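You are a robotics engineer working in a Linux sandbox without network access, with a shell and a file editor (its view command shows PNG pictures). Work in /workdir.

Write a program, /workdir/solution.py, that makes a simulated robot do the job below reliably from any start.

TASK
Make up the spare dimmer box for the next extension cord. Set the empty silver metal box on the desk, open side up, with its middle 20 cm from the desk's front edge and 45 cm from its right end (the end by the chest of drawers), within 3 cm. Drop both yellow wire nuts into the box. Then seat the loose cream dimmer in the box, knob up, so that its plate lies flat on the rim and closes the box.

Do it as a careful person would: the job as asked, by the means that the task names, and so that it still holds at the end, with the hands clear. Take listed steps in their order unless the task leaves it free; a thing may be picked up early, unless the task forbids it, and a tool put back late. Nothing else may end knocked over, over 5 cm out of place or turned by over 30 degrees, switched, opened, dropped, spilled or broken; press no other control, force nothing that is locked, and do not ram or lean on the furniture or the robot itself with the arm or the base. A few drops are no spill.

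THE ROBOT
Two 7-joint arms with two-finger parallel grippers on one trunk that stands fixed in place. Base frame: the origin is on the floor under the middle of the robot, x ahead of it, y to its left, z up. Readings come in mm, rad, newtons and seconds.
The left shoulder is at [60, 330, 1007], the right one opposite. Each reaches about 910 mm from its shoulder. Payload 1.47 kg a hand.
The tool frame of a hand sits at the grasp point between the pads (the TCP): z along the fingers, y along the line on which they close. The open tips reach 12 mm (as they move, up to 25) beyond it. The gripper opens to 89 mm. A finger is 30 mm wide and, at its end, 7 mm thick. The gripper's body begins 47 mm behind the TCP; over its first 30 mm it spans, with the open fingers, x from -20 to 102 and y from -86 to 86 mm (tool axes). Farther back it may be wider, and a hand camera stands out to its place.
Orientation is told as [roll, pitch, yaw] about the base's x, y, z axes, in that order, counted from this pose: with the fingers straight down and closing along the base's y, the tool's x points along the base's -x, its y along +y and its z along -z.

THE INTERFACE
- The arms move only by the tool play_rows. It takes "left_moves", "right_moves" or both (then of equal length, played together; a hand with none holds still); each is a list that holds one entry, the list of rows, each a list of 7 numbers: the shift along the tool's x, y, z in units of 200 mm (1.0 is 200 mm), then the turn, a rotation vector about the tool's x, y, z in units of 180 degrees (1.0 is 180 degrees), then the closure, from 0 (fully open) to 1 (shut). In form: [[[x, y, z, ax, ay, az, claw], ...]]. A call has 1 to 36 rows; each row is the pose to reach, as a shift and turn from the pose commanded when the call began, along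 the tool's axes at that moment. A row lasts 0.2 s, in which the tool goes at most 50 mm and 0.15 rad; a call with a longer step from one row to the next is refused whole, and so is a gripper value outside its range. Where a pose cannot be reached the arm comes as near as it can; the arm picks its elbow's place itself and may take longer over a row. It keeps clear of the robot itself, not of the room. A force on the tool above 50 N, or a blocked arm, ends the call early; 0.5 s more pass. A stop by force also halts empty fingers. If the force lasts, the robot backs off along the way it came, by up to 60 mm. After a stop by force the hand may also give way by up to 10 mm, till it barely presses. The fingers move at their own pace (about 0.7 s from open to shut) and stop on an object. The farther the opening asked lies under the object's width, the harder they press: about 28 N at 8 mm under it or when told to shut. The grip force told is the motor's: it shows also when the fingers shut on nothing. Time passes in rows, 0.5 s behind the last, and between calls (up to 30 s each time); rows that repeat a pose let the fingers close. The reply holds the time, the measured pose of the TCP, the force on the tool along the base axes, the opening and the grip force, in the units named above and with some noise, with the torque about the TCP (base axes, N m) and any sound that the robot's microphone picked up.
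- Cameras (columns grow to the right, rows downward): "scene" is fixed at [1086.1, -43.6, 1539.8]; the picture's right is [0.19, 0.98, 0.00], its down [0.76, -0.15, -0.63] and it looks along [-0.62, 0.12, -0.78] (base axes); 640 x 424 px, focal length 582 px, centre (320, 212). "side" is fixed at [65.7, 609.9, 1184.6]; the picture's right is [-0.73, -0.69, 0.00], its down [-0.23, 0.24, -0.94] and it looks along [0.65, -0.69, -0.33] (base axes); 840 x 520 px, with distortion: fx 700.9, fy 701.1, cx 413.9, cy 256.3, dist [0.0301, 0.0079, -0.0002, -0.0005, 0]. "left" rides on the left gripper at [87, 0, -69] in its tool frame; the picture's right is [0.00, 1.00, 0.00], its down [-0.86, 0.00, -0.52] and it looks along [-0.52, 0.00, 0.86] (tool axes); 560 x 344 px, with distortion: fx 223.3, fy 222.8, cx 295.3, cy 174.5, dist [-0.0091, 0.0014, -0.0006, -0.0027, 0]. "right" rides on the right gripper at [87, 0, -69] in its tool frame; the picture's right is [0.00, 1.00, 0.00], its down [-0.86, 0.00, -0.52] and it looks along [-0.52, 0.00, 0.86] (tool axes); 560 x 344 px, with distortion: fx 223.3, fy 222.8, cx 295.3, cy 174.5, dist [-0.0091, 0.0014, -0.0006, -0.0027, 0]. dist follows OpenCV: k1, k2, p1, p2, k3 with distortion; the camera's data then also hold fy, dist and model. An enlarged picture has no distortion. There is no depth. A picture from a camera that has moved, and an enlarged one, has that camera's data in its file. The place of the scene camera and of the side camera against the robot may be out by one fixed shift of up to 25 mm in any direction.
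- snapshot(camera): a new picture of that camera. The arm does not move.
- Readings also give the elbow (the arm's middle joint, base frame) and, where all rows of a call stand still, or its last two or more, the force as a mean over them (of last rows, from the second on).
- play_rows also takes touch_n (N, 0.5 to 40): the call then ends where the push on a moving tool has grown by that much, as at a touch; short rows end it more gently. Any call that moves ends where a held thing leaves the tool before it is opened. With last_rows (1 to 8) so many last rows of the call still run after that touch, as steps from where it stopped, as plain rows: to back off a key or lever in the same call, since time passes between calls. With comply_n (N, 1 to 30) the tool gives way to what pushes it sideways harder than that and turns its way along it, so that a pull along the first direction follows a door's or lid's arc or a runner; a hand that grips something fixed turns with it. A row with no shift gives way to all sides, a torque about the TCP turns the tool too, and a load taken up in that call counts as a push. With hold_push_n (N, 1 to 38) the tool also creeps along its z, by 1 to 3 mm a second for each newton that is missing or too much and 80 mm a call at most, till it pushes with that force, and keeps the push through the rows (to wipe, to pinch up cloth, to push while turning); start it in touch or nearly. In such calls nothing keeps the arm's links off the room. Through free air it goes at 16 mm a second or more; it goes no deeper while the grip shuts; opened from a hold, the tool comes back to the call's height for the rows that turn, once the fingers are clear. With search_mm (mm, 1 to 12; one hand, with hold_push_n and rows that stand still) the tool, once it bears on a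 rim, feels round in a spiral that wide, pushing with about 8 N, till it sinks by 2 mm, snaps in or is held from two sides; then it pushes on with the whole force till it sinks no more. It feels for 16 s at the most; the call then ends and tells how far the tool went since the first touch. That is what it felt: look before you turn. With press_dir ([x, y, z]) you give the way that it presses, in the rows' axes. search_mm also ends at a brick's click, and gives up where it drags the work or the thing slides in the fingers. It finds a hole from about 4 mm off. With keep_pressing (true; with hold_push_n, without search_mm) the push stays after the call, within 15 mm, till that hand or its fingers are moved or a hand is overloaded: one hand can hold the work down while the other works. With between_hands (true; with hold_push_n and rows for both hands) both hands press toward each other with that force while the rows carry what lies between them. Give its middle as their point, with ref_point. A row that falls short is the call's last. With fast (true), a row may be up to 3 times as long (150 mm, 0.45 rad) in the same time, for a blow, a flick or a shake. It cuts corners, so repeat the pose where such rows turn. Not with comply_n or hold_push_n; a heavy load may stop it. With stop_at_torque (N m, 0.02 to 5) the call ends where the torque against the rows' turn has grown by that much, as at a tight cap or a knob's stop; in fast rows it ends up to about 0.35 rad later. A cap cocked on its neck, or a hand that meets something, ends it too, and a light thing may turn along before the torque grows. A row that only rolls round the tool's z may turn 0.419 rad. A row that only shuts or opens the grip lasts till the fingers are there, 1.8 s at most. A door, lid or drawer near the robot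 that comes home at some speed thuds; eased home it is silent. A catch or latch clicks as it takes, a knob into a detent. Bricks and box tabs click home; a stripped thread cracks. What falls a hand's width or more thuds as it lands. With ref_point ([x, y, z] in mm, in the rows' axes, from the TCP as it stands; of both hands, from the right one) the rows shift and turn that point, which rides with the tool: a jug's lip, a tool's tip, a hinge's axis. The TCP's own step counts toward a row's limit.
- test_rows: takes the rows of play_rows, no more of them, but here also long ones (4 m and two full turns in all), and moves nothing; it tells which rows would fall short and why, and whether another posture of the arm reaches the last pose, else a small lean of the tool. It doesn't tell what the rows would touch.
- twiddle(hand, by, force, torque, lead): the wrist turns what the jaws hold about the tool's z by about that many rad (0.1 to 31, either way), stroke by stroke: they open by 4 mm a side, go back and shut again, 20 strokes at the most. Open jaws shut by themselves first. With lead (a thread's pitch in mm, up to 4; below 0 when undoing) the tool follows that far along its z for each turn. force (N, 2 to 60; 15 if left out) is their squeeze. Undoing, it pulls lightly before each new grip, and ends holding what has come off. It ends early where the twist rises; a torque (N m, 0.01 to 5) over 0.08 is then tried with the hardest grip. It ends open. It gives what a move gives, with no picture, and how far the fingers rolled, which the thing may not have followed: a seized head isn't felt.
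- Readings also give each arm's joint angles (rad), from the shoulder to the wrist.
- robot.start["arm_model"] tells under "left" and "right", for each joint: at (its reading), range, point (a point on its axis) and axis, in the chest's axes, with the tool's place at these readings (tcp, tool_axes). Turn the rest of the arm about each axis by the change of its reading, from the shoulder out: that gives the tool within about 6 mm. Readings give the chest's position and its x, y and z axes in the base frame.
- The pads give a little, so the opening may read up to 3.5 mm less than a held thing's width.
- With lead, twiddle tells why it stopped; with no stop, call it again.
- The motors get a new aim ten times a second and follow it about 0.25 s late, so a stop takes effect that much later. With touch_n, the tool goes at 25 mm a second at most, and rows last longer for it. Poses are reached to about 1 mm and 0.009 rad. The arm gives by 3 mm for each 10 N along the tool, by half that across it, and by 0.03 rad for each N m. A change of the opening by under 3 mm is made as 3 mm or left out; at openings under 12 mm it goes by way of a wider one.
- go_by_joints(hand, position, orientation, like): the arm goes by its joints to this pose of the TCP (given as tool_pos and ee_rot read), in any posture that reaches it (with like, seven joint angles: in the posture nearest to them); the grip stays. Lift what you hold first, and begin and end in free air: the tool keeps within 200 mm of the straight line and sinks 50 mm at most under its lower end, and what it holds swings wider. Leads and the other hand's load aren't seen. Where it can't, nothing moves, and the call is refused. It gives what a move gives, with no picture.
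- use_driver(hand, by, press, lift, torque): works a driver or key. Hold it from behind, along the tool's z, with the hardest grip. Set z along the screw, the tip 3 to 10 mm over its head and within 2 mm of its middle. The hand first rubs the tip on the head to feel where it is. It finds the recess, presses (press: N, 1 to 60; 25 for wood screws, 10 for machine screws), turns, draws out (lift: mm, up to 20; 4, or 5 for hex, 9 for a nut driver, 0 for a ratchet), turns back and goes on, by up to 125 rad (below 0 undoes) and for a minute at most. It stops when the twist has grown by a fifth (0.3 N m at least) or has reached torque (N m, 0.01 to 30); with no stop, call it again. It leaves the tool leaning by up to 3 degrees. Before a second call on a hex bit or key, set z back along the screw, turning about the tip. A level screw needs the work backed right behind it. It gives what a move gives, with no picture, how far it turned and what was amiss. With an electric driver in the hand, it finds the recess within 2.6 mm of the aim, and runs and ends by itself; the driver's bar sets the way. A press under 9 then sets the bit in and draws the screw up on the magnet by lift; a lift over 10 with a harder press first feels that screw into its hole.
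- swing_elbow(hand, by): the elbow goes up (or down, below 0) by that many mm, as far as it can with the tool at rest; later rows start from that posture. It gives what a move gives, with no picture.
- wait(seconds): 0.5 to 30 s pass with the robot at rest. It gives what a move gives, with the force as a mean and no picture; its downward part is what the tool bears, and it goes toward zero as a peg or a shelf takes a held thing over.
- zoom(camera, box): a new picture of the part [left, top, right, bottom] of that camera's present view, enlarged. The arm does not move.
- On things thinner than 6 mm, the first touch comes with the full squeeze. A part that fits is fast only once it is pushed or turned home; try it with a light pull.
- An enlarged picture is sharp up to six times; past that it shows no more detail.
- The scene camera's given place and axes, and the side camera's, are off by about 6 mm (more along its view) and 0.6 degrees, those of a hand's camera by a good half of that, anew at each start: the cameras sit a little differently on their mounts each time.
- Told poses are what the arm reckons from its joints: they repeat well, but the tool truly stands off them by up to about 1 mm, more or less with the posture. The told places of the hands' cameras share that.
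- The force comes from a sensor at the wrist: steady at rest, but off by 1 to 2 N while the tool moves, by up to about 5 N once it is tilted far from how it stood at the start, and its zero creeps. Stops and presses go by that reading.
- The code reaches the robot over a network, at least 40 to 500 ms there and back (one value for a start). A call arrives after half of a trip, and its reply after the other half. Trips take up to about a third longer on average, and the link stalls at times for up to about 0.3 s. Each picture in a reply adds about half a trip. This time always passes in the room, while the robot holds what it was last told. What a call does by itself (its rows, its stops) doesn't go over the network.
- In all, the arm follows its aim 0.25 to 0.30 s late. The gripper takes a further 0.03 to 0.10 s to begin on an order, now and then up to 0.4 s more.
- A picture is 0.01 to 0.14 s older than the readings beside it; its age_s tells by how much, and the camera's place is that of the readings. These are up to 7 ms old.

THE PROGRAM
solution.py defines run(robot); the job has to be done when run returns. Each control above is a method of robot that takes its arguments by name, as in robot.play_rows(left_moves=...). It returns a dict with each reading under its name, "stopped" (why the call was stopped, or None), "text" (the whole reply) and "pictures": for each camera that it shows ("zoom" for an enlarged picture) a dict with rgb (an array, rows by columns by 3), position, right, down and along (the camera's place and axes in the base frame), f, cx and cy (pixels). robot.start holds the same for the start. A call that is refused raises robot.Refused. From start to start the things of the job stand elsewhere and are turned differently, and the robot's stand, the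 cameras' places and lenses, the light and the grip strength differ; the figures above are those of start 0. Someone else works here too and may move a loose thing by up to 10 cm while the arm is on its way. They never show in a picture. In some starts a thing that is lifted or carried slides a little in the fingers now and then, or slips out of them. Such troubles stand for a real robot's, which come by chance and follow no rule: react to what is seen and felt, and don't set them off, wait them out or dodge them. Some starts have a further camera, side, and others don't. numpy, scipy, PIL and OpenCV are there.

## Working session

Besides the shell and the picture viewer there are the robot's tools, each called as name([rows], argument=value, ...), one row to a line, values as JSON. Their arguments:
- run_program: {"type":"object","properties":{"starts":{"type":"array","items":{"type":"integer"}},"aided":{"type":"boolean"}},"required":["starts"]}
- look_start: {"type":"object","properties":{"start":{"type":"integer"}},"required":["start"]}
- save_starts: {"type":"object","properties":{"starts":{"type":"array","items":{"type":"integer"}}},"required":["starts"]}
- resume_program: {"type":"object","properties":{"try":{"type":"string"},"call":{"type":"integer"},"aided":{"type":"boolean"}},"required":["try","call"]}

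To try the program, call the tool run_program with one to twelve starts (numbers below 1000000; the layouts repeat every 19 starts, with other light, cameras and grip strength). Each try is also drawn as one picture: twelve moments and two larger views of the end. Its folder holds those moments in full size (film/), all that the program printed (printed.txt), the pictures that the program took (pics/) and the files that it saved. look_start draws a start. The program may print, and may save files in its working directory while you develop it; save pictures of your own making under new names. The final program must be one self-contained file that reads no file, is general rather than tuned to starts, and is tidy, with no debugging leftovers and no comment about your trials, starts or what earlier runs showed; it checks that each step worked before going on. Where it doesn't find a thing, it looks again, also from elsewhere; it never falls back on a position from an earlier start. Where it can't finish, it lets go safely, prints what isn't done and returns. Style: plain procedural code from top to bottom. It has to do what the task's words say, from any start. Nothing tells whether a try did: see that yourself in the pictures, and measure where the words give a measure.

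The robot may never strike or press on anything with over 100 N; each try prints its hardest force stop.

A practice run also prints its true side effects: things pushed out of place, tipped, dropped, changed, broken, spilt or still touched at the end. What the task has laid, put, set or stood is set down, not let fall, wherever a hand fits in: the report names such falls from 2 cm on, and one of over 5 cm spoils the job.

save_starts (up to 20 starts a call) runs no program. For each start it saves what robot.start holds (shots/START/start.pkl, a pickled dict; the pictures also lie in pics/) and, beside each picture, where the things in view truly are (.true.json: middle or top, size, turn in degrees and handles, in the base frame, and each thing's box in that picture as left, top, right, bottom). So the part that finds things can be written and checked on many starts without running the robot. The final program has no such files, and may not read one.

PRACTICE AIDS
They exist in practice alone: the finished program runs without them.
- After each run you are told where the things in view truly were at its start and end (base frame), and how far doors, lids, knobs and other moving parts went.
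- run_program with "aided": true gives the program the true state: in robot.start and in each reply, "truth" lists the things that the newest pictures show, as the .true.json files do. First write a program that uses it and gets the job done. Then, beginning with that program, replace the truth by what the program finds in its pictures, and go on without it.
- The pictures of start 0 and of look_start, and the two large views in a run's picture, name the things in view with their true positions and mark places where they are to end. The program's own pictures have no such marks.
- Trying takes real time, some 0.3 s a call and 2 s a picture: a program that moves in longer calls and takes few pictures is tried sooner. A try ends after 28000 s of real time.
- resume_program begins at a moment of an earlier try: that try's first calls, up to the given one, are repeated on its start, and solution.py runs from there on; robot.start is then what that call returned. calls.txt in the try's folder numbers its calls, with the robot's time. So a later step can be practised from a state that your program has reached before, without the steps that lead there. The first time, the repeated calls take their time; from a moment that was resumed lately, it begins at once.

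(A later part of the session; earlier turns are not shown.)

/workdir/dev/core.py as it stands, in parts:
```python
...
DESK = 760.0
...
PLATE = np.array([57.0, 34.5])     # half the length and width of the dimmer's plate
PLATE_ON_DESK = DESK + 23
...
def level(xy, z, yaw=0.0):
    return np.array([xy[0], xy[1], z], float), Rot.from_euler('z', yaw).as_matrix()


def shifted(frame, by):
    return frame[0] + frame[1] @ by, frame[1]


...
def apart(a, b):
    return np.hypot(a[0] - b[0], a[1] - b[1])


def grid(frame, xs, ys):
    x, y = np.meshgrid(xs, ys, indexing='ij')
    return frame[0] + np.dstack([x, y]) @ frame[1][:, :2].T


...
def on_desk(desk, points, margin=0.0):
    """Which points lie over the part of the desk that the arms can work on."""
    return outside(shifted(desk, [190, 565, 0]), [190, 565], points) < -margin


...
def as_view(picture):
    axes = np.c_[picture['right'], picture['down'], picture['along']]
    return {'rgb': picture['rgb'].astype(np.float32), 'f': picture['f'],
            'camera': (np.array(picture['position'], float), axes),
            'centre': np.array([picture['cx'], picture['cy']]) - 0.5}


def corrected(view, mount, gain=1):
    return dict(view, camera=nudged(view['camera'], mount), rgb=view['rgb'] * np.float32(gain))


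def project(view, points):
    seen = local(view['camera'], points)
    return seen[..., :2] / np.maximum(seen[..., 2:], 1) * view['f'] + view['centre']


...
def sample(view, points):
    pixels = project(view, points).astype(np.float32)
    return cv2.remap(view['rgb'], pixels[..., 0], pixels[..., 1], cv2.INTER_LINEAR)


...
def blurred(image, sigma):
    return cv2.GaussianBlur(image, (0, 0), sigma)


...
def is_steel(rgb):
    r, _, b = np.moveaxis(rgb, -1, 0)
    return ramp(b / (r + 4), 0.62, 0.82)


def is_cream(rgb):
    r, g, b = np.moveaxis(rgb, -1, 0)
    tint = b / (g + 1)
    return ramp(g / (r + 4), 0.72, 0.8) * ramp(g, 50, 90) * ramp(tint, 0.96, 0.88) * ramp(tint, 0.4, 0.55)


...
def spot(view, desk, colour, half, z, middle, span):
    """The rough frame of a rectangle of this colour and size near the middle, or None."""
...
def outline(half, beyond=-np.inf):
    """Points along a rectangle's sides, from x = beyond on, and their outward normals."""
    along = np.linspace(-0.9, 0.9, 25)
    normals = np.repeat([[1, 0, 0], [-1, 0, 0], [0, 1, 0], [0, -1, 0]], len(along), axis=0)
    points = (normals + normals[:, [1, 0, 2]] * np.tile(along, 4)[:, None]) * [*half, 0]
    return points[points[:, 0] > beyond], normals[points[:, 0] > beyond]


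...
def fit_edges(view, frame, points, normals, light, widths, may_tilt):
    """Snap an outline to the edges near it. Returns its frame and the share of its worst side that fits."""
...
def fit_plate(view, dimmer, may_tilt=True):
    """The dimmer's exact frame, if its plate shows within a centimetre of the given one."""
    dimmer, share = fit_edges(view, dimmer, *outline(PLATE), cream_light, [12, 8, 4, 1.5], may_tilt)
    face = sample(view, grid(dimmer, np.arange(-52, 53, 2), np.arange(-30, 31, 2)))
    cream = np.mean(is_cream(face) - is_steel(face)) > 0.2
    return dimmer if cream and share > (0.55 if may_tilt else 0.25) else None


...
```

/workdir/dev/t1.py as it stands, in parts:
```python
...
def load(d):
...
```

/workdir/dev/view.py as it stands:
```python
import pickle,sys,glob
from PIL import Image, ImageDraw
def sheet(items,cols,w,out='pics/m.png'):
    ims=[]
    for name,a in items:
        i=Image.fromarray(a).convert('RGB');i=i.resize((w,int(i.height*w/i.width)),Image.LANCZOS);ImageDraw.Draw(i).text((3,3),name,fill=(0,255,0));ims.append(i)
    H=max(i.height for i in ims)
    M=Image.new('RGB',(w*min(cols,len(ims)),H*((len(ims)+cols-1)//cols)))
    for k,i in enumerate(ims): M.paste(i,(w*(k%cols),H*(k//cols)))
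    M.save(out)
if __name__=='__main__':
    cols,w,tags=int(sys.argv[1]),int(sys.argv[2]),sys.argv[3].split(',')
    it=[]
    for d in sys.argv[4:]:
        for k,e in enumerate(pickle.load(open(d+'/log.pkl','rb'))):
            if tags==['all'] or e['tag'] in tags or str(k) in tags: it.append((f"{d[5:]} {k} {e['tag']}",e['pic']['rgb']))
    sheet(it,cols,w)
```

View /workdir/pics/m.png

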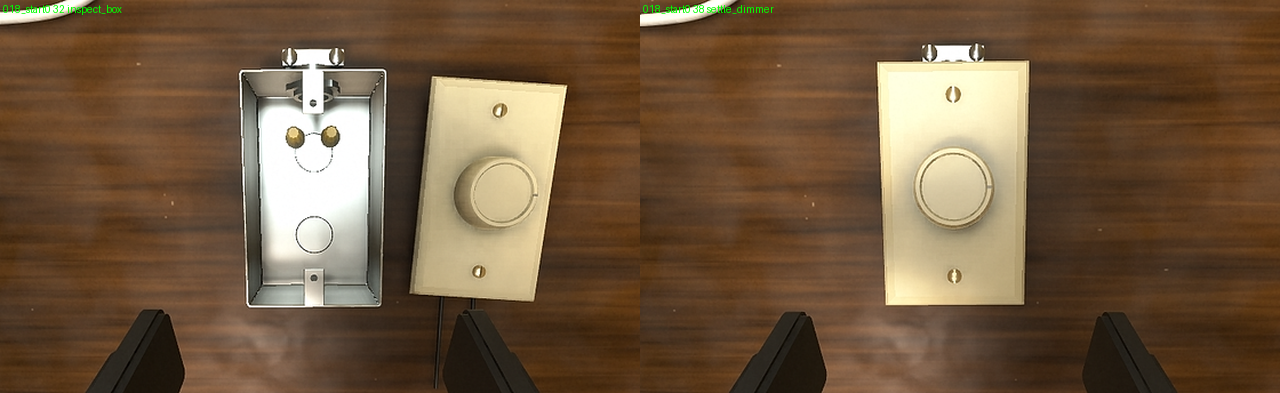

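```bash
cd /workdir && cat > dev/odd.py <<'E'
import pickle,glob,sys,numpy as np
sys.path.insert(0,'dev')
from view import sheet
it=[];keep=[]
for d in sorted(glob.glob('runs/01[3-9]_*')+glob.glob('runs/02*')):
    try: L=pickle.load(open(d+'/log.pkl','rb'))
    except Exception: continue
    seen=[]
    for k,e in enumerate(L):
        if e['tag'] not in('inspect_dimmer','settle_dimmer'): continue
        t=[t for t in e['truth'] if t['name']=='cream dimmer']
        if not t: continue
        t=t[0]; c=np.array(t['centre'])
        if t['tilt']<8: continue
        if np.hypot(*(np.array(e['pic']['position'])[:2]-c[:2]))>45: continue
        keep.append((d,k,e,t))
        if any(np.linalg.norm(c-s)<5 for s in seen) or e['tag']!='inspect_dimmer': continue
        seen.append(c); it.append((f"{d[5:]} {k} t{t['tilt']} y{t['yaw']}",e['pic']['rgb'])); print(d,k,t)
pickle.dump(keep,open('dev/odd.pkl','wb')); print(len(keep))
sheet(it,3,520)
E
python dev/odd.py | cut -c1-250
```

```text
runs/014_start8 284 {'name': 'cream dimmer', 'centre': [653.0, -146.0, 783.0], 'size': [114.0, 69.0, 26.0], 'yaw': -169.0, 'tilt': 54, 'foot_top_z': [747.0, 819.0]}
runs/018_start1 30 {'name': 'cream dimmer', 'centre': [606.0, -109.0, 783.0], 'size': [114.0, 69.0, 26.0], 'yaw': 5.0, 'tilt': 54, 'foot_top_z': [747.0, 819.0]}
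runs/018_start11 50 {'name': 'cream dimmer', 'centre': [526.0, -183.0, 783.0], 'size': [114.0, 69.0, 26.0], 'yaw': 1.0, 'tilt': 54, 'foot_top_z': [747.0, 819.0]}
runs/018_start13 30 {'name': 'cream dimmer', 'centre': [822.0, -98.0, 788.0], 'size': [114.0, 69.0, 26.0], 'yaw': 20.0, 'tilt': 180, 'foot_top_z': [775.0, 801.0]}
runs/018_start15 28 {'name': 'cream dimmer', 'centre': [471.0, -63.0, 788.0], 'size': [114.0, 69.0, 26.0], 'yaw': -171.0, 'tilt': 180, 'foot_top_z': [775.0, 801.0]}
runs/018_start15 43 {'name': 'cream dimmer', 'centre': [604.0, -70.0, 816.0], 'size': [114.0, 69.0, 26.0], 'yaw': 0.0, 'tilt': 180, 'foot_top_z': [803.0, 829.0]}
runs/018_start16 32 {'name': 'cream dimmer', 'centre': [620.0, 30.0, 781.0], 'size': [114.0, 69.0, 26.0], 'yaw': -2.0, 'tilt': 21, 'foot_top_z': [748.0, 814.0]}
runs/018_start17 28 {'name': 'cream dimmer', 'centre': [530.0, 30.0, 800.0], 'size': [114.0, 69.0, 26.0], 'yaw': -6.0, 'tilt': 48, 'foot_top_z': [747.0, 853.0]}
runs/018_start9 28 {'name': 'cream dimmer', 'centre': [649.0, -19.0, 807.0], 'size': [114.0, 69.0, 26.0], 'yaw': -6.0, 'tilt': 49, 'foot_top_z': [749.0, 865.0]}
57
```

View /workdir/pics/m.png

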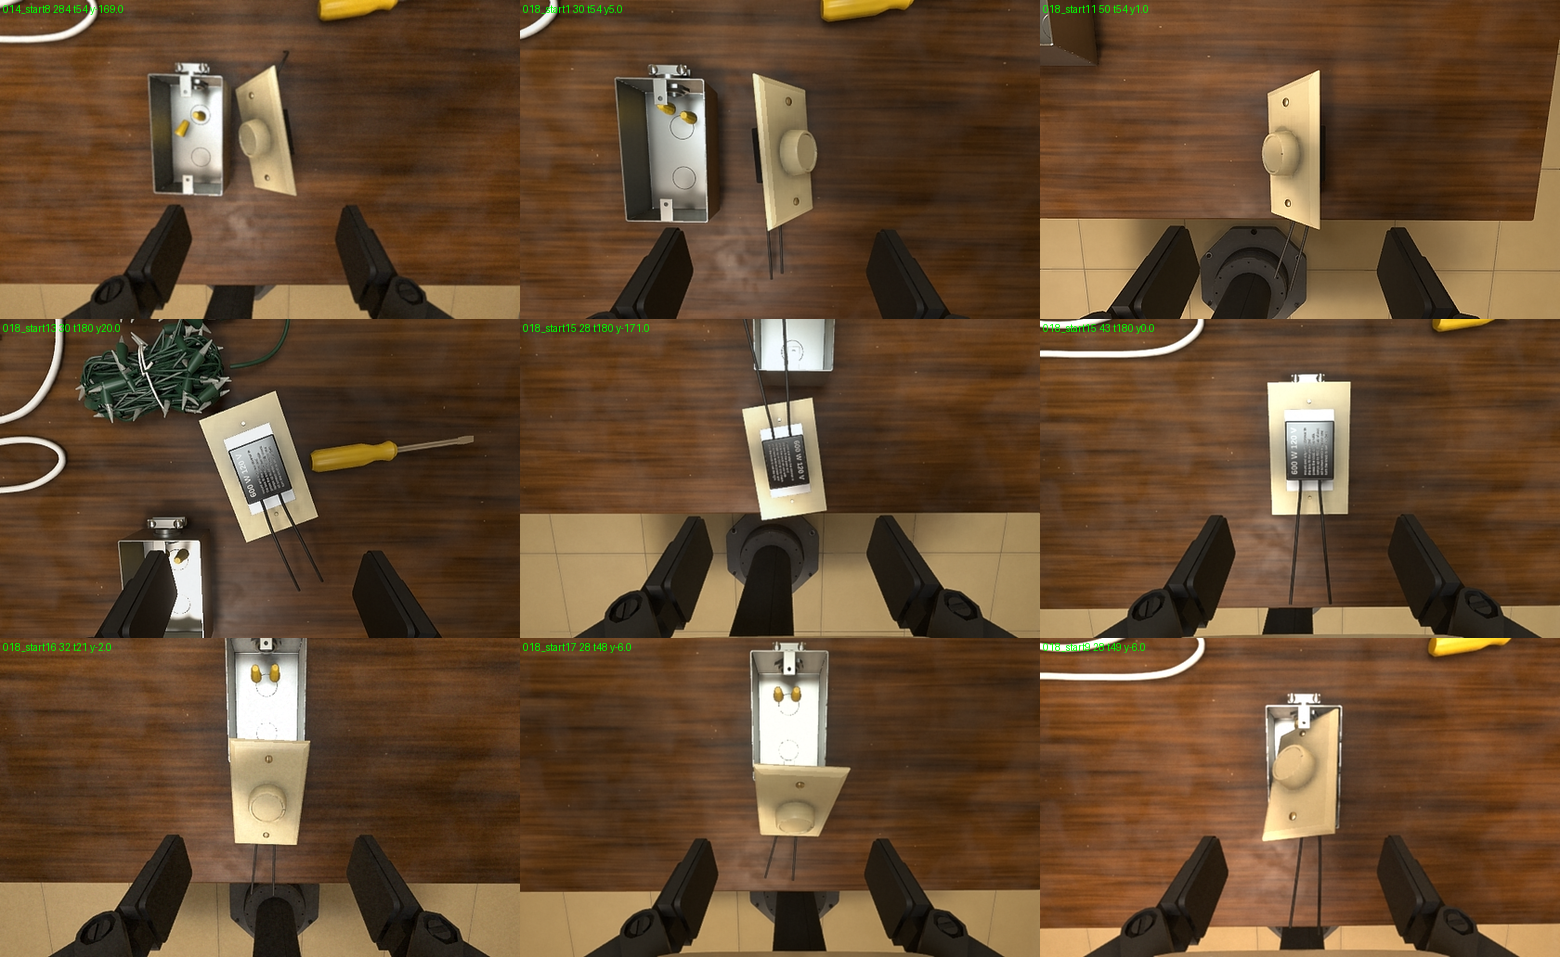

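```bash
cd /workdir && cat > dev/t15.py <<'E'
import pickle,sys,numpy as np
exec(open('dev/core.py').read())
sys.path.insert(0,'dev')
from view import sheet
np.set_printoptions(suppress=True,precision=1,linewidth=200)
def plate_by_corners(view, desk, place):
    """The rough frame of a plate near the place that may lie at any slant, or None."""
    area = grid(level(place, PLATE_ON_DESK), np.arange(-130, 130), np.arange(-130, 130))
    rgb = blurred(sample(view, area), 0.8)
    mask = ((is_cream(rgb) - is_steel(rgb) > 0.2) & on_desk(desk, area, 2)).astype(np.uint8)
    outlines = cv2.findContours(cv2.morphologyEx(mask, cv2.MORPH_OPEN, np.ones((3, 3))),
                                cv2.RETR_EXTERNAL, cv2.CHAIN_APPROX_SIMPLE)[0]
    largest = max(outlines, key=cv2.contourArea, default=None)
    if largest is None or cv2.contourArea(largest) < 2000:
        return None
    hull = cv2.approxPolyDP(cv2.convexHull(largest), 0.7, True)[:, 0]
    corners = max(np.array(list(combinations(hull, 4))), key=cv2.contourArea)
    rays = (project(view, area[corners[:, 1], corners[:, 0]]) - view['centre']) / view['f']
    model = np.array([[1, 1, 0], [1, -1, 0], [-1, -1, 0], [-1, 1, 0]]) * [*PLATE, 0]
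    fits = [cv2.solvePnPGeneric(np.roll(model, k, 0), rays, np.eye(3), None) for k in (0, 1)]
    _, turn, shift, e = min(fits, key=lambda fit: fit[3].item())
    print('   err',[round(f[3].item()*200,1) for f in fits],end=' ')
    point, axes = shifted(view['camera'], shift[0].ravel())
    return point, axes @ cv2.Rodrigues(turn[0])[0]
def f(x): return None if x is None else f"<{x[0].round(1)} {np.degrees(Rot.from_matrix(x[1]).as_euler('xyz')).round(1)}>"
it=[]
for d,k,e,t in pickle.load(open('dev/odd.pkl','rb')):
    v=corrected(as_view(e['pic']),e['mount'],e['gain'])
    s=[q for q in e['truth'] if q['name']=='desk front strip top']
    import re
    if not s: print('nostrip',[q['name'] for q in e['truth']]); continue
    s=s[0]['centre']; desk=level([s[0]-140,s[1]-420-450],DESK)
    print(d[5:],k,e['tag'][:7],t['centre'],t['tilt'],end='')
    r=plate_by_corners(v,desk,v['camera'][0]); 
    x=r and fit_edges(v, r, *outline(PLATE), cream_light, [12, 8, 4, 1.5], True)
    print(f(r),x and f(x[0]),x and round(x[1],2))
E
python dev/t15.py 2>&1 | cut -c1-200 | head -70
```

```text
nostrip ['galvanized metal box', 'desk front strip', 'yellow wire nut', 'yellow wire nut', 'cream dimmer', 'first plate screw', 'cream dimmer knob', 'second plate screw', 'spare dimmer lead', 'spare d
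nostrip ['galvanized metal box', 'desk front strip', 'yellow wire nut', 'yellow wire nut', 'cream dimmer', 'first plate screw', 'cream dimmer knob', 'second plate screw', 'spare dimmer lead', 'spare d
nostrip ['galvanized metal box', 'desk front strip', 'yellow wire nut', 'yellow wire nut', 'cream dimmer', 'first plate screw', 'cream dimmer knob', 'second plate screw', 'spare dimmer lead', 'spare d
nostrip ['galvanized metal box', 'desk front strip', 'yellow wire nut', 'yellow wire nut', 'cream dimmer', 'first plate screw', 'cream dimmer knob', 'second plate screw', 'spare dimmer lead', 'spare d
nostrip ['galvanized metal box', 'desk front strip', 'yellow wire nut', 'yellow wire nut', 'cream dimmer', 'first plate screw', 'cream dimmer knob', 'second plate screw', 'spare dimmer lead', 'spare d
nostrip ['galvanized metal box', 'desk front strip', 'yellow wire nut', 'yellow wire nut', 'cream dimmer', 'first plate screw', 'cream dimmer knob', 'second plate screw', 'spare dimmer lead', 'spare d
nostrip ['galvanized metal box', 'desk front strip', 'yellow wire nut', 'yellow wire nut', 'cream dimmer', 'first plate screw', 'cream dimmer knob', 'second plate screw', 'spare dimmer lead', 'spare d
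nostrip ['galvanized metal box', 'desk front strip', 'yellow wire nut', 'yellow wire nut', 'cream dimmer', 'first plate screw', 'cream dimmer knob', 'second plate screw', 'spare dimmer lead', 'spare d
nostrip ['galvanized metal box', 'desk front strip', 'yellow wire nut', 'yellow wire nut', 'cream dimmer', 'first plate screw', 'cream dimmer knob', 'second plate screw', 'spare dimmer lead', 'spare d
nostrip ['galvanized metal box', 'desk front strip', 'yellow wire nut', 'yellow wire nut', 'cream dimmer', 'first plate screw', 'cream dimmer knob', 'second plate screw', 'spare dimmer lead', 'spare d
nostrip ['galvanized metal box', 'desk front strip', 'yellow wire nut', 'yellow wire nut', 'cream dimmer', 'first plate screw', 'cream dimmer knob', 'second plate screw', 'spare dimmer lead', 'spare d
nostrip ['galvanized metal box', 'desk front strip', 'yellow wire nut', 'yellow wire nut', 'cream dimmer', 'first plate screw', 'cream dimmer knob', 'second plate screw', 'spare dimmer lead', 'spare d
nostrip ['galvanized metal box', 'desk front strip', 'yellow wire nut', 'yellow wire nut', 'cream dimmer', 'second plate screw', 'cream dimmer knob', 'spare dimmer lead', 'spare dimmer lead', 'first p
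nostrip ['galvanized metal box', 'desk front strip', 'yellow wire nut', 'yellow wire nut', 'cream dimmer', 'second plate screw', 'cream dimmer knob', 'spare dimmer lead', 'spare dimmer lead', 'first p
nostrip ['galvanized metal box', 'desk front strip', 'yellow wire nut', 'yellow wire nut', 'cream dimmer', 'second plate screw', 'cream dimmer knob', 'spare dimmer lead', 'spare dimmer lead', 'first p
nostrip ['galvanized metal box', 'desk front strip', 'yellow wire nut', 'yellow wire nut', 'cream dimmer', 'second plate screw', 'cream dimmer knob', 'spare dimmer lead', 'spare dimmer lead', 'first p
nostrip ['galvanized metal box', 'desk front strip', 'yellow wire nut', 'yellow wire nut', 'cream dimmer', 'second plate screw', 'cream dimmer knob', 'spare dimmer lead', 'spare dimmer lead', 'first p
nostrip ['galvanized metal box', 'desk front strip', 'yellow wire nut', 'yellow wire nut', 'cream dimmer', 'second plate screw', 'spare dimmer lead', 'cream dimmer knob', 'spare dimmer lead', 'first p
nostrip ['galvanized metal box', 'desk front strip', 'yellow wire nut', 'yellow wire nut', 'cream dimmer', 'second plate screw', 'cream dimmer knob', 'spare dimmer lead', 'spare dimmer lead', 'first p
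nostrip ['galvanized metal box', 'desk front strip', 'yellow wire nut', 'yellow wire nut', 'cream dimmer', 'second plate screw', 'spare dimmer lead', 'cream dimmer knob', 'spare dimmer lead', 'first p
nostrip ['galvanized metal box', 'desk front strip', 'yellow wire nut', 'yellow wire nut', 'cream dimmer', 'second plate screw', 'spare dimmer lead', 'cream dimmer knob', 'spare dimmer lead', 'first p
nostrip ['galvanized metal box', 'desk front strip', 'yellow wire nut', 'yellow wire nut', 'cream dimmer', 'second plate screw', 'spare dimmer lead', 'cream dimmer knob', 'spare dimmer lead', 'first p
nostrip ['galvanized metal box', 'desk front strip', 'yellow wire nut', 'yellow wire nut', 'cream dimmer', 'second plate screw', 'spare dimmer lead', 'cream dimmer knob', 'spare dimmer lead', 'first p
nostrip ['galvanized metal box', 'desk front strip', 'yellow wire nut', 'yellow wire nut', 'cream dimmer', 'second plate screw', 'spare dimmer lead', 'cream dimmer knob', 'spare dimmer lead', 'first p
nostrip ['galvanized metal box', 'desk front strip', 'yellow wire nut', 'yellow wire nut', 'cream dimmer', 'second plate screw', 'spare dimmer lead', 'cream dimmer knob', 'spare dimmer lead', 'first p
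nostrip ['galvanized metal box', 'desk front strip', 'yellow wire nut', 'yellow wire nut', 'cream dimmer', 'spare dimmer lead', 'spare dimmer lead', 'second plate screw', 'near clamp screw', 'cream di
nostrip ['galvanized metal box', 'desk front strip', 'yellow wire nut', 'yellow wire nut', 'cream dimmer', 'spare dimmer lead', 'spare dimmer lead', 'second plate screw', 'near clamp screw', 'clamp st
nostrip ['galvanized metal box', 'desk front strip', 'yellow wire nut', 'yellow wire nut', 'cream dimmer', 'spare dimmer lead', 'spare dimmer lead', 'second plate screw', 'near clamp screw', 'cream di
nostrip ['galvanized metal box', 'desk front strip', 'yellow wire nut', 'yellow wire nut', 'cream dimmer', 'spare dimmer lead', 'spare dimmer lead', 'second plate screw', 'near clamp screw', 'clamp st
nostrip ['galvanized metal box', 'desk front strip', 'yellow wire nut', 'yellow wire nut', 'cream dimmer', 'spare dimmer lead', 'spare dimmer lead', 'second plate screw', 'near clamp screw', 'cream di
nostrip ['galvanized metal box', 'desk front strip', 'yellow wire nut', 'yellow wire nut', 'cream dimmer', 'spare dimmer lead', 'spare dimmer lead', 'second plate screw', 'near clamp screw', 'cream di
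nostrip ['galvanized metal box', 'desk front strip', 'yellow wire nut', 'yellow wire nut', 'cream dimmer', 'spare dimmer lead', 'spare dimmer lead', 'second plate screw', 'near clamp screw', 'clamp st
nostrip ['galvanized metal box', 'desk front strip', 'yellow wire nut', 'yellow wire nut', 'cream dimmer', 'spare dimmer lead', 'spare dimmer lead', 'second plate screw', 'near clamp screw', 'cream di
nostrip ['galvanized metal box', 'desk front strip', 'yellow wire nut', 'yellow wire nut', 'cream dimmer', 'spare dimmer lead', 'spare dimmer lead', 'second plate screw', 'near clamp screw', 'clamp st
nostrip ['galvanized metal box', 'desk front strip', 'yellow wire nut', 'yellow wire nut', 'cream dimmer', 'spare dimmer lead', 'spare dimmer lead', 'second plate screw', 'near clamp screw', 'cream di
nostrip ['galvanized metal box', 'desk front strip', 'yellow wire nut', 'yellow wire nut', 'cream dimmer', 'first plate screw', 'cream dimmer knob', 'spare dimmer lead', 'spare dimmer lead', 'far clam
nostrip ['galvanized metal box', 'desk front strip', 'yellow wire nut', 'yellow wire nut', 'cream dimmer', 'first plate screw', 'cream dimmer knob', 'second plate screw', 'spare dimmer lead', 'spare d
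nostrip ['galvanized metal box', 'desk front strip', 'yellow wire nut', 'yellow wire nut', 'cream dimmer', 'spare dimmer lead', 'spare dimmer lead', 'second plate screw', 'cream dimmer knob', 'first p
nostrip ['galvanized metal box', 'desk front strip', 'yellow wire nut', 'yellow wire nut', 'cream dimmer', 'spare dimmer lead', 'spare dimmer lead', 'cream dimmer knob', 'first plate screw', 'far clam
nostrip ['galvanized metal box', 'desk front strip', 'yellow wire nut', 'yellow wire nut', 'cream dimmer', 'cream dimmer knob', 'first plate screw', 'second plate screw', 'spare dimmer lead', 'spare d
nostrip ['galvanized metal box', 'desk front strip', 'yellow wire nut', 'yellow wire nut', 'cream dimmer', 'first plate screw', 'cream dimmer knob', 'spare dimmer lead', 'spare dimmer lead', 'near cla
nostrip ['galvanized metal box', 'desk front strip', 'yellow wire nut', 'yellow wire nut', 'cream dimmer', 'cream dimmer knob', 'first plate screw', 'second plate screw', 'spare dimmer lead', 'spare d
nostrip ['galvanized metal box', 'desk front strip', 'yellow wire nut', 'yellow wire nut', 'cream dimmer', 'cream dimmer knob', 'first plate screw', 'second plate screw', 'spare dimmer lead', 'spare d
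nostrip ['galvanized metal box', 'desk front strip', 'yellow wire nut', 'yellow wire nut', 'cream dimmer', 'first plate screw', 'cream dimmer knob', 'second plate screw', 'spare dimmer lead', 'spare d
nostrip ['galvanized metal box', 'desk front strip', 'yellow wire nut', 'yellow wire nut', 'cream dimmer', 'cream dimmer knob', 'first plate screw', 'second plate screw', 'spare dimmer lead', 'spare d
nostrip ['galvanized metal box', 'desk front strip', 'yellow wire nut', 'yellow wire nut', 'cream dimmer', 'first plate screw', 'cream dimmer knob', 'second plate screw', 'spare dimmer lead', 'spare d
nostrip ['galvanized metal box', 'desk front strip', 'yellow wire nut', 'yellow wire nut', 'cream dimmer', 'cream dimmer knob', 'first plate screw', 'second plate screw', 'spare dimmer lead', 'spare d
nostrip ['galvanized metal box', 'desk front strip', 'yellow wire nut', 'yellow wire nut', 'cream dimmer', 'cream dimmer knob', 'first plate screw', 'second plate screw', 'spare dimmer lead', 'spare d
nostrip ['galvanized metal box', 'desk front strip', 'yellow wire nut', 'yellow wire nut', 'cream dimmer', 'cream dimmer knob', 'first plate screw', 'second plate screw', 'spare dimmer lead', 'spare d
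nostrip ['galvanized metal box', 'desk front strip', 'yellow wire nut', 'yellow wire nut', 'cream dimmer', 'cream dimmer knob', 'first plate screw', 'second plate screw', 'spare dimmer lead', 'spare d
nostrip ['galvanized metal box', 'desk front strip', 'yellow wire nut', 'yellow wire nut', 'cream dimmer', 'first plate screw', 'cream dimmer knob', 'second plate screw', 'spare dimmer lead', 'spare d
nostrip ['galvanized metal box', 'desk front strip', 'yellow wire nut', 'yellow wire nut', 'cream dimmer', 'cream dimmer knob', 'first plate screw', 'second plate screw', 'spare dimmer lead', 'spare d
nostrip ['galvanized metal box', 'desk front strip', 'yellow wire nut', 'yellow wire nut', 'cream dimmer', 'first plate screw', 'cream dimmer knob', 'second plate screw', 'spare dimmer lead', 'spare d
nostrip ['galvanized metal box', 'desk front strip', 'yellow wire nut', 'yellow wire nut', 'cream dimmer', 'cream dimmer knob', 'first plate screw', 'second plate screw', 'spare dimmer lead', 'spare d
nostrip ['galvanized metal box', 'desk front strip', 'yellow wire nut', 'yellow wire nut', 'cream dimmer', 'cream dimmer knob', 'first plate screw', 'second plate screw', 'spare dimmer lead', 'spare d
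nostrip ['galvanized metal box', 'desk front strip', 'yellow wire nut', 'yellow wire nut', 'cream dimmer', 'second plate screw', 'spare dimmer lead', 'spare dimmer lead', 'cream dimmer knob', 'first p
nostrip ['galvanized metal box', 'desk front strip', 'yellow wire nut', 'yellow wire nut', 'cream dimmer', 'second plate screw', 'spare dimmer lead', 'spare dimmer lead', 'cream dimmer knob', 'first p
```

```bash
cd /workdir && cat > dev/lib.py <<'E'
import pickle,sys,re,glob,numpy as np
exec(open('/workdir/dev/core.py').read())
np.set_printoptions(suppress=True,precision=1,linewidth=200)
def f(x): return None if x is None else f"<{x[0].round(0).astype(int)} {np.degrees(Rot.from_matrix(x[1]).as_euler('xyz')).round(0).astype(int)}>"
def desk_of(d):
    m=re.search(r'desk_in <\[([^\]]*)\] \[([^\]]*)\]',open(d+'/log.txt').read())
    p=[float(x) for x in m[1].split()]; a=[float(x) for x in m[2].split()]
    return level(p,DESK,np.radians(a[2]))
def view_of(e): return corrected(as_view(e['pic']),e['mount'],e['gain'])
E
python - <<'E'
s=open('/workdir/dev/t15.py').read()
s=s.replace("exec(open('dev/core.py').read())","exec(open('dev/lib.py').read())")
i=s.index('def f(x)');
s=s[:i]+'''
n={}
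for d,k,e,t in pickle.load(open('dev/odd.pkl','rb')):
    n[d]=n.get(d,0)+1
    if n[d]>3: continue
    v=view_of(e); desk=desk_of(d)
    print(d[5:],k,e['tag'][:3],[int(c) for c in t['centre']],t['tilt'],end='')
    r=plate_by_corners(v,desk,v['camera'][0]); 
    x=r and fit_edges(v, r, *outline(PLATE), cream_light, [12, 8, 4, 1.5], True)
    print(f(r),x and f(x[0]),x and round(x[1],2), r and fit_plate(v,r) is not None)
'''
open('/workdir/dev/t15.py','w').write(s)
E
python dev/t15.py 2>&1 | cut -c1-200 | head -30
```

```text
014_start8 284 ins [653, -146, 783] 54   err [8.0, 0.4] <[ 652 -139  786] [-50  -1  10]> <[ 653 -138  791] [-51   0  10]> 0.48 False
014_start8 287 ins [653, -146, 783] 54   err [0.3, 8.0] <[ 652 -139  788] [  51    1 -170]> <[ 652 -139  791] [  51    0 -170]> 0.44 False
014_start8 289 ins [653, -146, 783] 54   err [0.2, 8.3] <[ 652 -139  787] [  51    1 -170]> <[ 652 -138  791] [  51    0 -170]> 0.52 False
018_start1 30 ins [606, -109, 783] 54   err [8.3, 0.3] <[ 607 -115  787] [52  0  5]> <[ 607 -116  789] [52  0  5]> 0.6 True
018_start1 34 ins [606, -109, 783] 54   err [8.3, 0.4] <[ 607 -115  787] [51  1  5]> <[ 606 -116  790] [52  0  5]> 0.64 True
018_start1 37 ins [606, -109, 783] 54   err [8.4, 0.1] <[ 607 -115  787] [52  0  5]> <[ 606 -116  790] [52  0  5]> 0.56 True
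018_start11 50 ins [526, -183, 783] 54   err [8.6, 0.1] <[ 528 -174  782] [-50   2   1]> <[ 526 -175  789] [-52   0   1]> 0.6 True
018_start11 54 ins [526, -183, 783] 54   err [8.6, 0.3] <[ 527 -174  781] [-50   2   1]> <[ 526 -174  789] [-52   0   1]> 0.56 True
018_start11 56 ins [526, -183, 783] 54   err [8.5, 0.1] <[ 528 -174  782] [-51   1   1]> <[ 526 -175  789] [-52   0   1]> 0.64 True
018_start13 30 ins [822, -98, 788] 180   err [11.5, 0.3] <[823 -98 781] [ 3  1 20]> <[823 -99 783] [ 0  0 20]> 0.96 False
018_start13 32 ins [822, -98, 788] 180   err [11.4, 0.4] <[823 -98 781] [ 1  0 20]> <[823 -98 783] [ 0  0 20]> 1.0 False
018_start13 34 ins [822, -98, 788] 180   err [11.7, 0.1] <[822 -99 782] [ 2 -1 20]> <[823 -99 783] [ 0  0 20]> 1.0 False
018_start15 28 ins [471, -63, 788] 180   err [8.2, 2.4] <[471 -62 779] [-15 -15   8]> <[470 -64 784] [ 2 -1  9]> 0.8 True
018_start15 31 ins [471, -63, 788] 180   err [11.0, 0.8] <[473 -62 778] [-2  2  8]> <[470 -63 783] [ 1 -1  9]> 0.88 True
018_start15 42 set [604, -70, 816] 180   err [17.0, 0.4] <[602 -70 808] [ 0 -1  0]> <[603 -70 810] [0 0 0]> 1.0 False
018_start16 32 ins [620, 30, 781] 21   err [10.9, 0.3] <[618  31 792] [  0 -22  -2]> <[618  30 791] [  1 -20  -2]> 0.92 True
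018_start17 28 ins [530, 30, 800] 48   err [7.9, 0.6] <[523  32 808] [  3 -48  -5]> <[523  31 806] [  5 -47  -6]> 0.92 True
018_start17 29 ins [530, 30, 800] 48   err [1.6, 9.8] <[524  35 817] [  3  50 177]> <[523  31 807] [ -5  47 174]> 0.92 True
018_start17 32 ins [530, 30, 800] 48   err [9.2, 0.4] <[523  29 802] [  6 -48  -7]> <[523  30 805] [  5 -47  -6]> 0.92 True
018_start9 27 set [649, -19, 807] 49   err [11.0, 1.0] <[654 -14 817] [-42  34  -7]> <[654 -13 817] [-40  34  -7]> 0.64 True
018_start9 28 ins [649, -19, 807] 49   err [13.1, 2.9] <[657 -12 809] [-4 13  1]> <[651 -16 808] [25  1 -1]> 0.32 False
```

```bash
cd /workdir && python - <<'E'
import json,glob,numpy as np
import matplotlib; matplotlib.use('Agg')
E
python - <<'E'
import json,glob,numpy as np,cv2
im=np.full((700,1300,3),255,np.uint8)
P=lambda p:(int(650-p[1]*1.3),int(330-p[0]*1.3))
def rect(c,h,yaw,col):
    a=np.radians(yaw);R=np.array([[np.cos(a),-np.sin(a)],[np.sin(a),np.cos(a)]])
    pts=[P(c+R@(np.array(s)*h)) for s in ((1,1),(1,-1),(-1,-1),(-1,1))]
    cv2.polylines(im,[np.array(pts)],True,col,1,cv2.LINE_AA); return R
for s in range(19):
    T={}
    for fn in glob.glob(f'shots/{s}/pics/*.true.json'):
        j=json.load(open(fn)); j=j if isinstance(j,list) else j.get('things',j)
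        for t in j:
            c=t.get('centre') or t.get('top')
            if c: T[(t['name'],tuple(c))]=t
    st=[k[1] for k in T if k[0].startswith('desk front strip')][0]; g=np.array([st[0]+60,st[1]-420])
    for (n,c),t in T.items():
        c2=np.array(c[:2])-g
        if n=='yellow wire nut': cv2.circle(im,P(c2),8,(0,170,230),-1); cv2.putText(im,str(s),P(c2),0,0.35,(0,0,0))
        elif n=='cream dimmer':
            R=rect(c2,np.array([57,34.5]),t['yaw'],(0,140,0)); cv2.line(im,P(c2-R[:,0]*57),P(c2-R[:,0]*118),(0,140,0)); cv2.putText(im,str(s),P(c2),0,0.35,(0,100,0))
        elif n=='galvanized metal box': rect(c2,np.array([64,34]),t['yaw'],(200,100,0)); cv2.putText(im,str(s),P(c2),0,0.35,(200,0,0))
        elif s==0 and 'size' in t and 755<c[2]<900 and max(t['size'])<500 and not any(w in n for w in('screw ','lead','clamp','knob')) : rect(c2,np.array(t['size'][:2])/2,t.get('yaw',0),(120,120,120)); cv2.putText(im,n[:18],P(c2),0,0.35,(90,90,90))
rect(np.zeros(2),np.array([64,34]),0,(0,0,255)); cv2.line(im,P((-200,-450)),P((-200,500)),(0,0,0)); cv2.line(im,P((-200,-450)),P((300,-450)),(0,0,0))
cv2.imwrite('pics/lay.png',im)
E
```

```text
Traceback (most recent call last):
  File "<stdin>", line 2, in <module>
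ModuleNotFoundError: No module named 'matplotlib'
```

View /workdir/pics/lay.png

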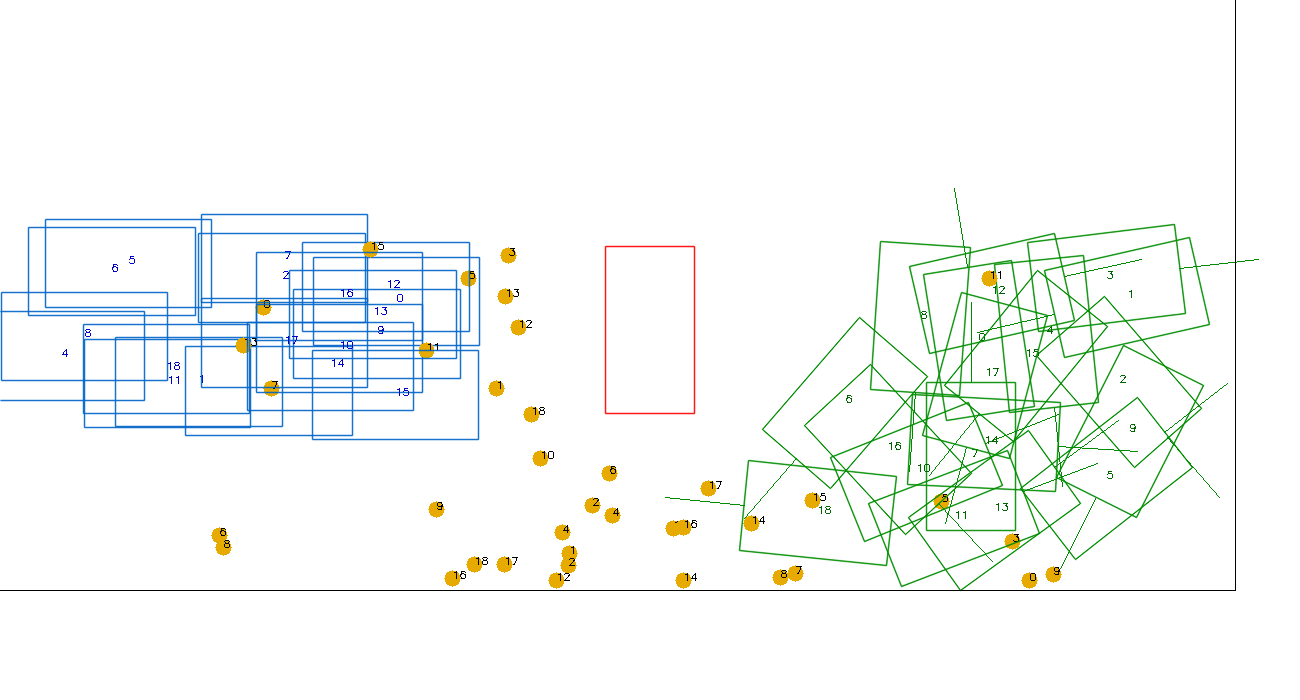

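```bash
cd /workdir && cp dev/core.py dev/core_v2.py && cat > dev/t16.py <<'E'
exec(open('dev/lib.py').read())
# centre creamness for plates
up=[];dn=[]
for d in sorted(glob.glob('runs/01[3-8]_*')):
    try: L=pickle.load(open(d+'/log.pkl','rb'))
    except Exception: continue
    txt=open(d+'/log.txt').read()
    for m in re.finditer(r'LOOK (\d+) (inspect_dimmer|settle_dimmer|pick_dimmer|held_plate).*\n(?:  = spot.*\n)?  = fit_edges \(<\[([^\]]*)\] \[([^\]]*)\]>, ([\d.]+)',txt):
        k=int(m[1])
        if k>70 or float(m[5])<0.55: continue
        e=L[k]; v=view_of(e); p=np.array(m[3].split(),float); fr=(p,Rot.from_euler('xyz',np.array(m[4].split(),float),degrees=True).as_matrix())
        t=[t for t in e['truth'] if t['name']=='cream dimmer']
        if not t or apart(t[0]['centre'],p)>15: continue
        face=sample(v,grid(fr,np.arange(-20,21,2),np.arange(-18,19,2)))
        (dn if t[0]['tilt']>120 else up).append((round(float(np.mean(is_cream(face)-is_steel(face))),2),round(float(np.mean(is_cream(face))),2),d[5:],k,m[2]))
print(len(up),sorted(up)[:8]); print(sorted(up,key=lambda x:x[1])[:5]); print(sorted(dn)[::-1][:6])
E
python dev/t16.py
```

```text
222 [(0.32, 0.32, '014_start1', 25, 'pick_dimmer'), (0.33, 0.33, '018_start1', 25, 'pick_dimmer'), (0.41, 0.41, '013_start0', 26, 'pick_dimmer'), (0.44, 0.44, '018_start0', 25, 'pick_dimmer'), (0.47, 0.93, '018_start6', 29, 'pick_dimmer'), (0.48, 1.0, '018_start6', 47, 'settle_dimmer'), (0.49, 1.0, '018_start6', 48, 'settle_dimmer'), (0.53, 0.96, '014_start8', 63, 'pick_dimmer')]
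[(0.32, 0.32, '014_start1', 25, 'pick_dimmer'), (0.33, 0.33, '018_start1', 25, 'pick_dimmer'), (0.41, 0.41, '013_start0', 26, 'pick_dimmer'), (0.44, 0.44, '018_start0', 25, 'pick_dimmer'), (0.55, 0.55, '014_start8', 37, 'held_plate')]
[(-0.11, 0.17, '018_start15', 34, 'held_plate'), (-0.11, 0.16, '018_start15', 37, 'held_plate'), (-0.12, 0.16, '018_start15', 39, 'held_plate'), (-0.12, 0.16, '018_start15', 36, 'held_plate'), (-0.12, 0.15, '018_start15', 40, 'held_plate'), (-0.12, 0.15, '018_start15', 38, 'held_plate')]
```

```bash
cd /workdir && python - <<'E'
s=open('dev/t16.py').read()
s=s.replace("(dn if t[0]['tilt']>120 else up).append((","whole=sample(v,grid(fr,np.arange(-52,53,2),np.arange(-30,31,2)))\n        (dn if t[0]['tilt']>120 else up).append((round(float(np.mean(is_cream(whole)-is_steel(whole))),2),round(float(np.mean(is_steel(whole))),2),round(float(np.median(face[...,2]/face[...,0])),2),round(float(np.median(whole[...,2]/whole[...,0])),2),round(float(np.median(whole[...,1]/whole[...,0])),2),")
s=s[:s.index("print(len(up)")]+'''
for tag in ('inspect_dimmer','settle_dimmer','pick_dimmer','held_plate'):
    a=np.array([x[:7] for x in up if x[-1]==tag]); print(tag,len(a),a.min(0).tolist(),a.max(0).tolist())
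a=np.array([x[:7] for x in dn]); print('down',a.min(0).tolist(),a.max(0).tolist())
'''
open('dev/t16.py','w').write(s)
E
python dev/t16.py; python dev/view.py 3 520 23,25,26 runs/014_start1
```

```text
inspect_dimmer 55 [0.51, 0.0, 0.57, 0.57, 0.83, 0.54, 0.94] [0.98, 0.49, 0.74, 0.73, 0.89, 0.99, 1.0]
settle_dimmer 30 [0.49, 0.06, 0.63, 0.63, 0.85, 0.48, 0.98] [0.93, 0.51, 0.75, 0.74, 0.89, 0.92, 1.0]
pick_dimmer 47 [0.39, 0.0, 0.47, 0.5, 0.79, 0.32, 0.32] [0.97, 0.51, 0.71, 0.71, 0.88, 0.99, 1.0]
held_plate 90 [0.72, 0.0, 0.51, 0.54, 0.81, 0.55, 0.55] [0.86, 0.12, 0.6, 0.64, 0.86, 0.85, 0.86]
down [-0.08, 0.13, 0.65, nan, nan, -0.95, 0.04] [0.4, 0.65, 0.95, nan, nan, -0.11, 0.41]/workdir/dev/t16.py:16: RuntimeWarning: invalid value encountered in divide
  (dn if t[0]['tilt']>120 else up).append((round(float(np.mean(is_cream(whole)-is_steel(whole))),2),round(float(np.mean(is_steel(whole))),2),round(float(np.median(face[...,2]/face[...,0])),2),round(float(np.median(whole[...,2]/whole[...,0])),2),round(float(np.median(whole[...,1]/whole[...,0])),2),round(float(np.mean(is_cream(face)-is_steel(face))),2),round(float(np.mean(is_cream(face))),2),d[5:],k,m[2]))
```

View /workdir/pics/m.png

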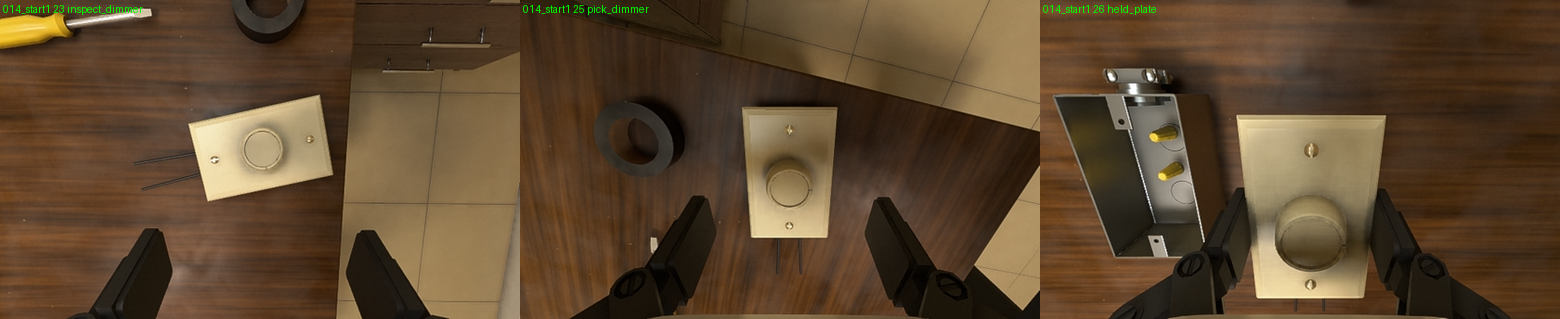

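```bash
cd /workdir && cat > dev/t17.py <<'E'
exec(open('dev/lib.py').read())
import sys
np.set_printoptions(precision=2)
R={}
for d in sorted(sum([glob.glob(g) for g in sys.argv[1:]],[])):
    try: L=pickle.load(open(d+'/log.pkl','rb'))
    except Exception: continue
    txt=open(d+'/log.txt').read()
    for m in re.finditer(r'LOOK (\d+) (inspect_dimmer|settle_dimmer|pick_dimmer|held_plate|inspect_box|move_box).*\n(?:  = s[pl].*\n)*  = fit_edges \(<\[([^\]]*)\] \[([^\]]*)\]>, ([\d.]+)',txt):
        k=int(m[1])
        if k>70 or float(m[5])<0.55: continue
        e=L[k]; v=view_of(e); p=np.array(m[3].split(),float); fr=(p,Rot.from_euler('xyz',np.array(m[4].split(),float),degrees=True).as_matrix())
        t=[t for t in e['truth'] if t['name']=='cream dimmer']
        kind='box' if not t or apart(t[0]['centre'],p)>60 else 'down' if t[0]['tilt']>120 else 'plate'
        whole=sample(v,grid(fr,np.arange(-52,53,2),np.arange(-30,31,2)))+1
        mid=whole[16:-16,6:-6]
        R.setdefault((kind,m[2]),[]).append(([np.median(whole[...,2]/whole[...,0]),np.median(mid[...,2]/mid[...,0]),np.percentile(whole[...,2]/whole[...,0],80),np.percentile(whole[...,2]/whole[...,0],90),np.median(mid[...,0])/np.percentile(whole[...,0],70),np.median(whole[...,1])],d[5:],k))
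for k in sorted(R):
    a=np.array([x[0] for x in R[k]]); print(k,len(a),a.min(0),a.max(0),R[k][a[:,3].argmin() if k[0]!='plate' else a[:,3].argmax()][1:])
E
python dev/t17.py 'runs/01[3-8]_*'
```

```text
('box', 'inspect_box') 187 [  0.83   0.83   0.85   0.86   0.99 138.49] [  0.97   1.03   1.03   1.07   1.11 216.38] ('014_start3', 28)
('box', 'inspect_dimmer') 3 [  0.87   0.88   0.88   0.88   1.   198.59] [  0.88   0.91   0.91   0.91   1.   227.8 ] ('018_start1', 27)
('box', 'move_box') 40 [ 0.6   0.63  0.76  0.82  0.76 45.31] [  0.81   0.98   0.97   0.99   1.16 116.61] ('018_start11', 10)
('box', 'settle_dimmer') 7 [  0.84   0.88   0.89   0.89   1.   178.96] [  0.89   0.93   0.93   0.93   1.03 198.55] ('018_start12', 30)
('down', 'held_plate') 7 [ 0.61  0.67  0.72  0.8   0.2  80.25] [ 0.62  0.68  0.74  0.8   0.2  88.48] ('018_start15', 38)
('down', 'inspect_dimmer') 13 [  0.7    0.79   0.82   0.86   0.35 154.93] [  0.76   0.95   0.94   0.96   0.62 194.37] ('018_start15', 28)
('down', 'pick_dimmer') 1 [  0.62   0.8    0.73   0.82   0.41 110.59] [  0.62   0.8    0.73   0.82   0.41 110.59] ('018_start15', 33)
('down', 'settle_dimmer') 1 [  0.74   0.88   0.88   0.91   0.58 160.48] [  0.74   0.88   0.88   0.91   0.58 160.48] ('018_start15', 42)
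('plate', 'held_plate') 90 [  0.55   0.52   0.57   0.59   0.59 113.69] [  0.65   0.6    0.69   0.71   0.84 156.09] ('018_start6', 45)
('plate', 'inspect_dimmer') 55 [  0.57   0.57   0.59   0.6    0.76 168.06] [  0.73   0.74   0.77   0.81   0.91 231.75] ('018_start6', 28)
('plate', 'pick_dimmer') 47 [  0.51   0.48   0.58   0.59   0.73 130.27] [  0.71   0.71   0.84   0.88   0.98 226.96] ('018_start6', 29)
('plate', 'settle_dimmer') 30 [  0.63   0.64   0.66   0.67   0.81 165.52] [  0.74   0.75   0.78   0.83   0.9  208.34] ('017_start10', 34)
```

```bash
cd /workdir && python - <<'E'
s=open('dev/t17.py').read()
i=s.index("append(([")+9; j=s.index("],d[5:],k))")
s=s[:i]+"np.percentile(mid[...,2]/mid[...,0],10),np.percentile(mid[...,2]/mid[...,0],25),np.percentile(mid[...,0],25)/np.percentile(whole[...,0],70),np.percentile(mid[...,0],25)/np.percentile(mid[...,0],90),np.percentile(mid[...,0],25)"+s[j:]
open('dev/t17.py','w').write(s)
E
python dev/t17.py 'runs/01[3-8]_*' | grep -v -e held -e pick -e move_; cat >> dev/t15.py <<'E'
    if x:
        whole=sample(v,grid(x[0],np.arange(-52,53,2),np.arange(-30,31,2)))+1; mid=whole[16:-16,6:-6]
        print('@',d[5:],t['tilt'],np.round([np.percentile(mid[...,2]/mid[...,0],25),np.percentile(mid[...,0],25)/np.percentile(whole[...,0],70)],2).tolist())
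E
python dev/t15.py | grep @ | cut -c1-70
```

```text
('box', 'inspect_box') 187 [  0.81   0.83   0.84   0.74 174.18] [  0.98   1.01   1.02   1.   271.77] ('014_start5', 9)
('box', 'inspect_dimmer') 3 [  0.87   0.88   0.99   0.98 245.99] [  0.89   0.9    1.     0.99 275.36] ('018_start11', 38)
('box', 'settle_dimmer') 7 [  0.82   0.85   0.86   0.83 226.76] [  0.88   0.91   0.98   0.97 262.89] ('018_start12', 30)
('down', 'inspect_dimmer') 13 [ 0.69  0.74  0.25  0.42 61.12] [  0.89   0.92   0.46   0.49 107.43] ('018_start13', 32)
('down', 'settle_dimmer') 1 [ 0.8   0.83  0.39  0.42 90.14] [ 0.8   0.83  0.39  0.42 90.14] ('018_start15', 42)
('plate', 'inspect_dimmer') 55 [  0.54   0.56   0.71   0.75 160.86] [  0.69   0.71   0.83   0.89 216.6 ] ('018_start6', 32)
('plate', 'settle_dimmer') 30 [  0.58   0.61   0.72   0.76 160.36] [  0.69   0.72   0.8    0.85 199.92] ('014_start8', 61)
@ 014_start8 54 [0.6200000047683716, 0.7400000095367432]
@ 014_start8 54 [0.6200000047683716, 0.7599999904632568]
@ 014_start8 54 [0.6200000047683716, 0.75]
@ 018_start1 54 [0.550000011920929, 0.7699999809265137]
@ 018_start1 54 [0.550000011920929, 0.7699999809265137]
@ 018_start1 54 [0.550000011920929, 0.7799999713897705]
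@ 018_start11 54 [0.550000011920929, 0.6200000047683716]
@ 018_start11 54 [0.550000011920929, 0.6399999856948853]
@ 018_start11 54 [0.550000011920929, 0.6399999856948853]
@ 018_start13 180 [0.9100000262260437, 0.4300000071525574]
@ 018_start13 180 [0.8999999761581421, 0.38999998569488525]
@ 018_start13 180 [0.9200000166893005, 0.4399999976158142]
@ 018_start15 180 [0.7400000095367432, 0.25]
@ 018_start15 180 [0.7900000214576721, 0.28999999165534973]
@ 018_start15 180 [0.8299999833106995, 0.38999998569488525]
@ 018_start16 21 [0.5799999833106995, 0.6899999976158142]
@ 018_start17 48 [0.5600000023841858, 0.7200000286102295]
@ 018_start17 48 [0.550000011920929, 0.75]
@ 018_start17 48 [0.5899999737739563, 0.8199999928474426]
@ 018_start9 49 [0.550000011920929, 0.7699999809265137]
@ 018_start9 49 [0.5600000023841858, 0.800000011920929]
```

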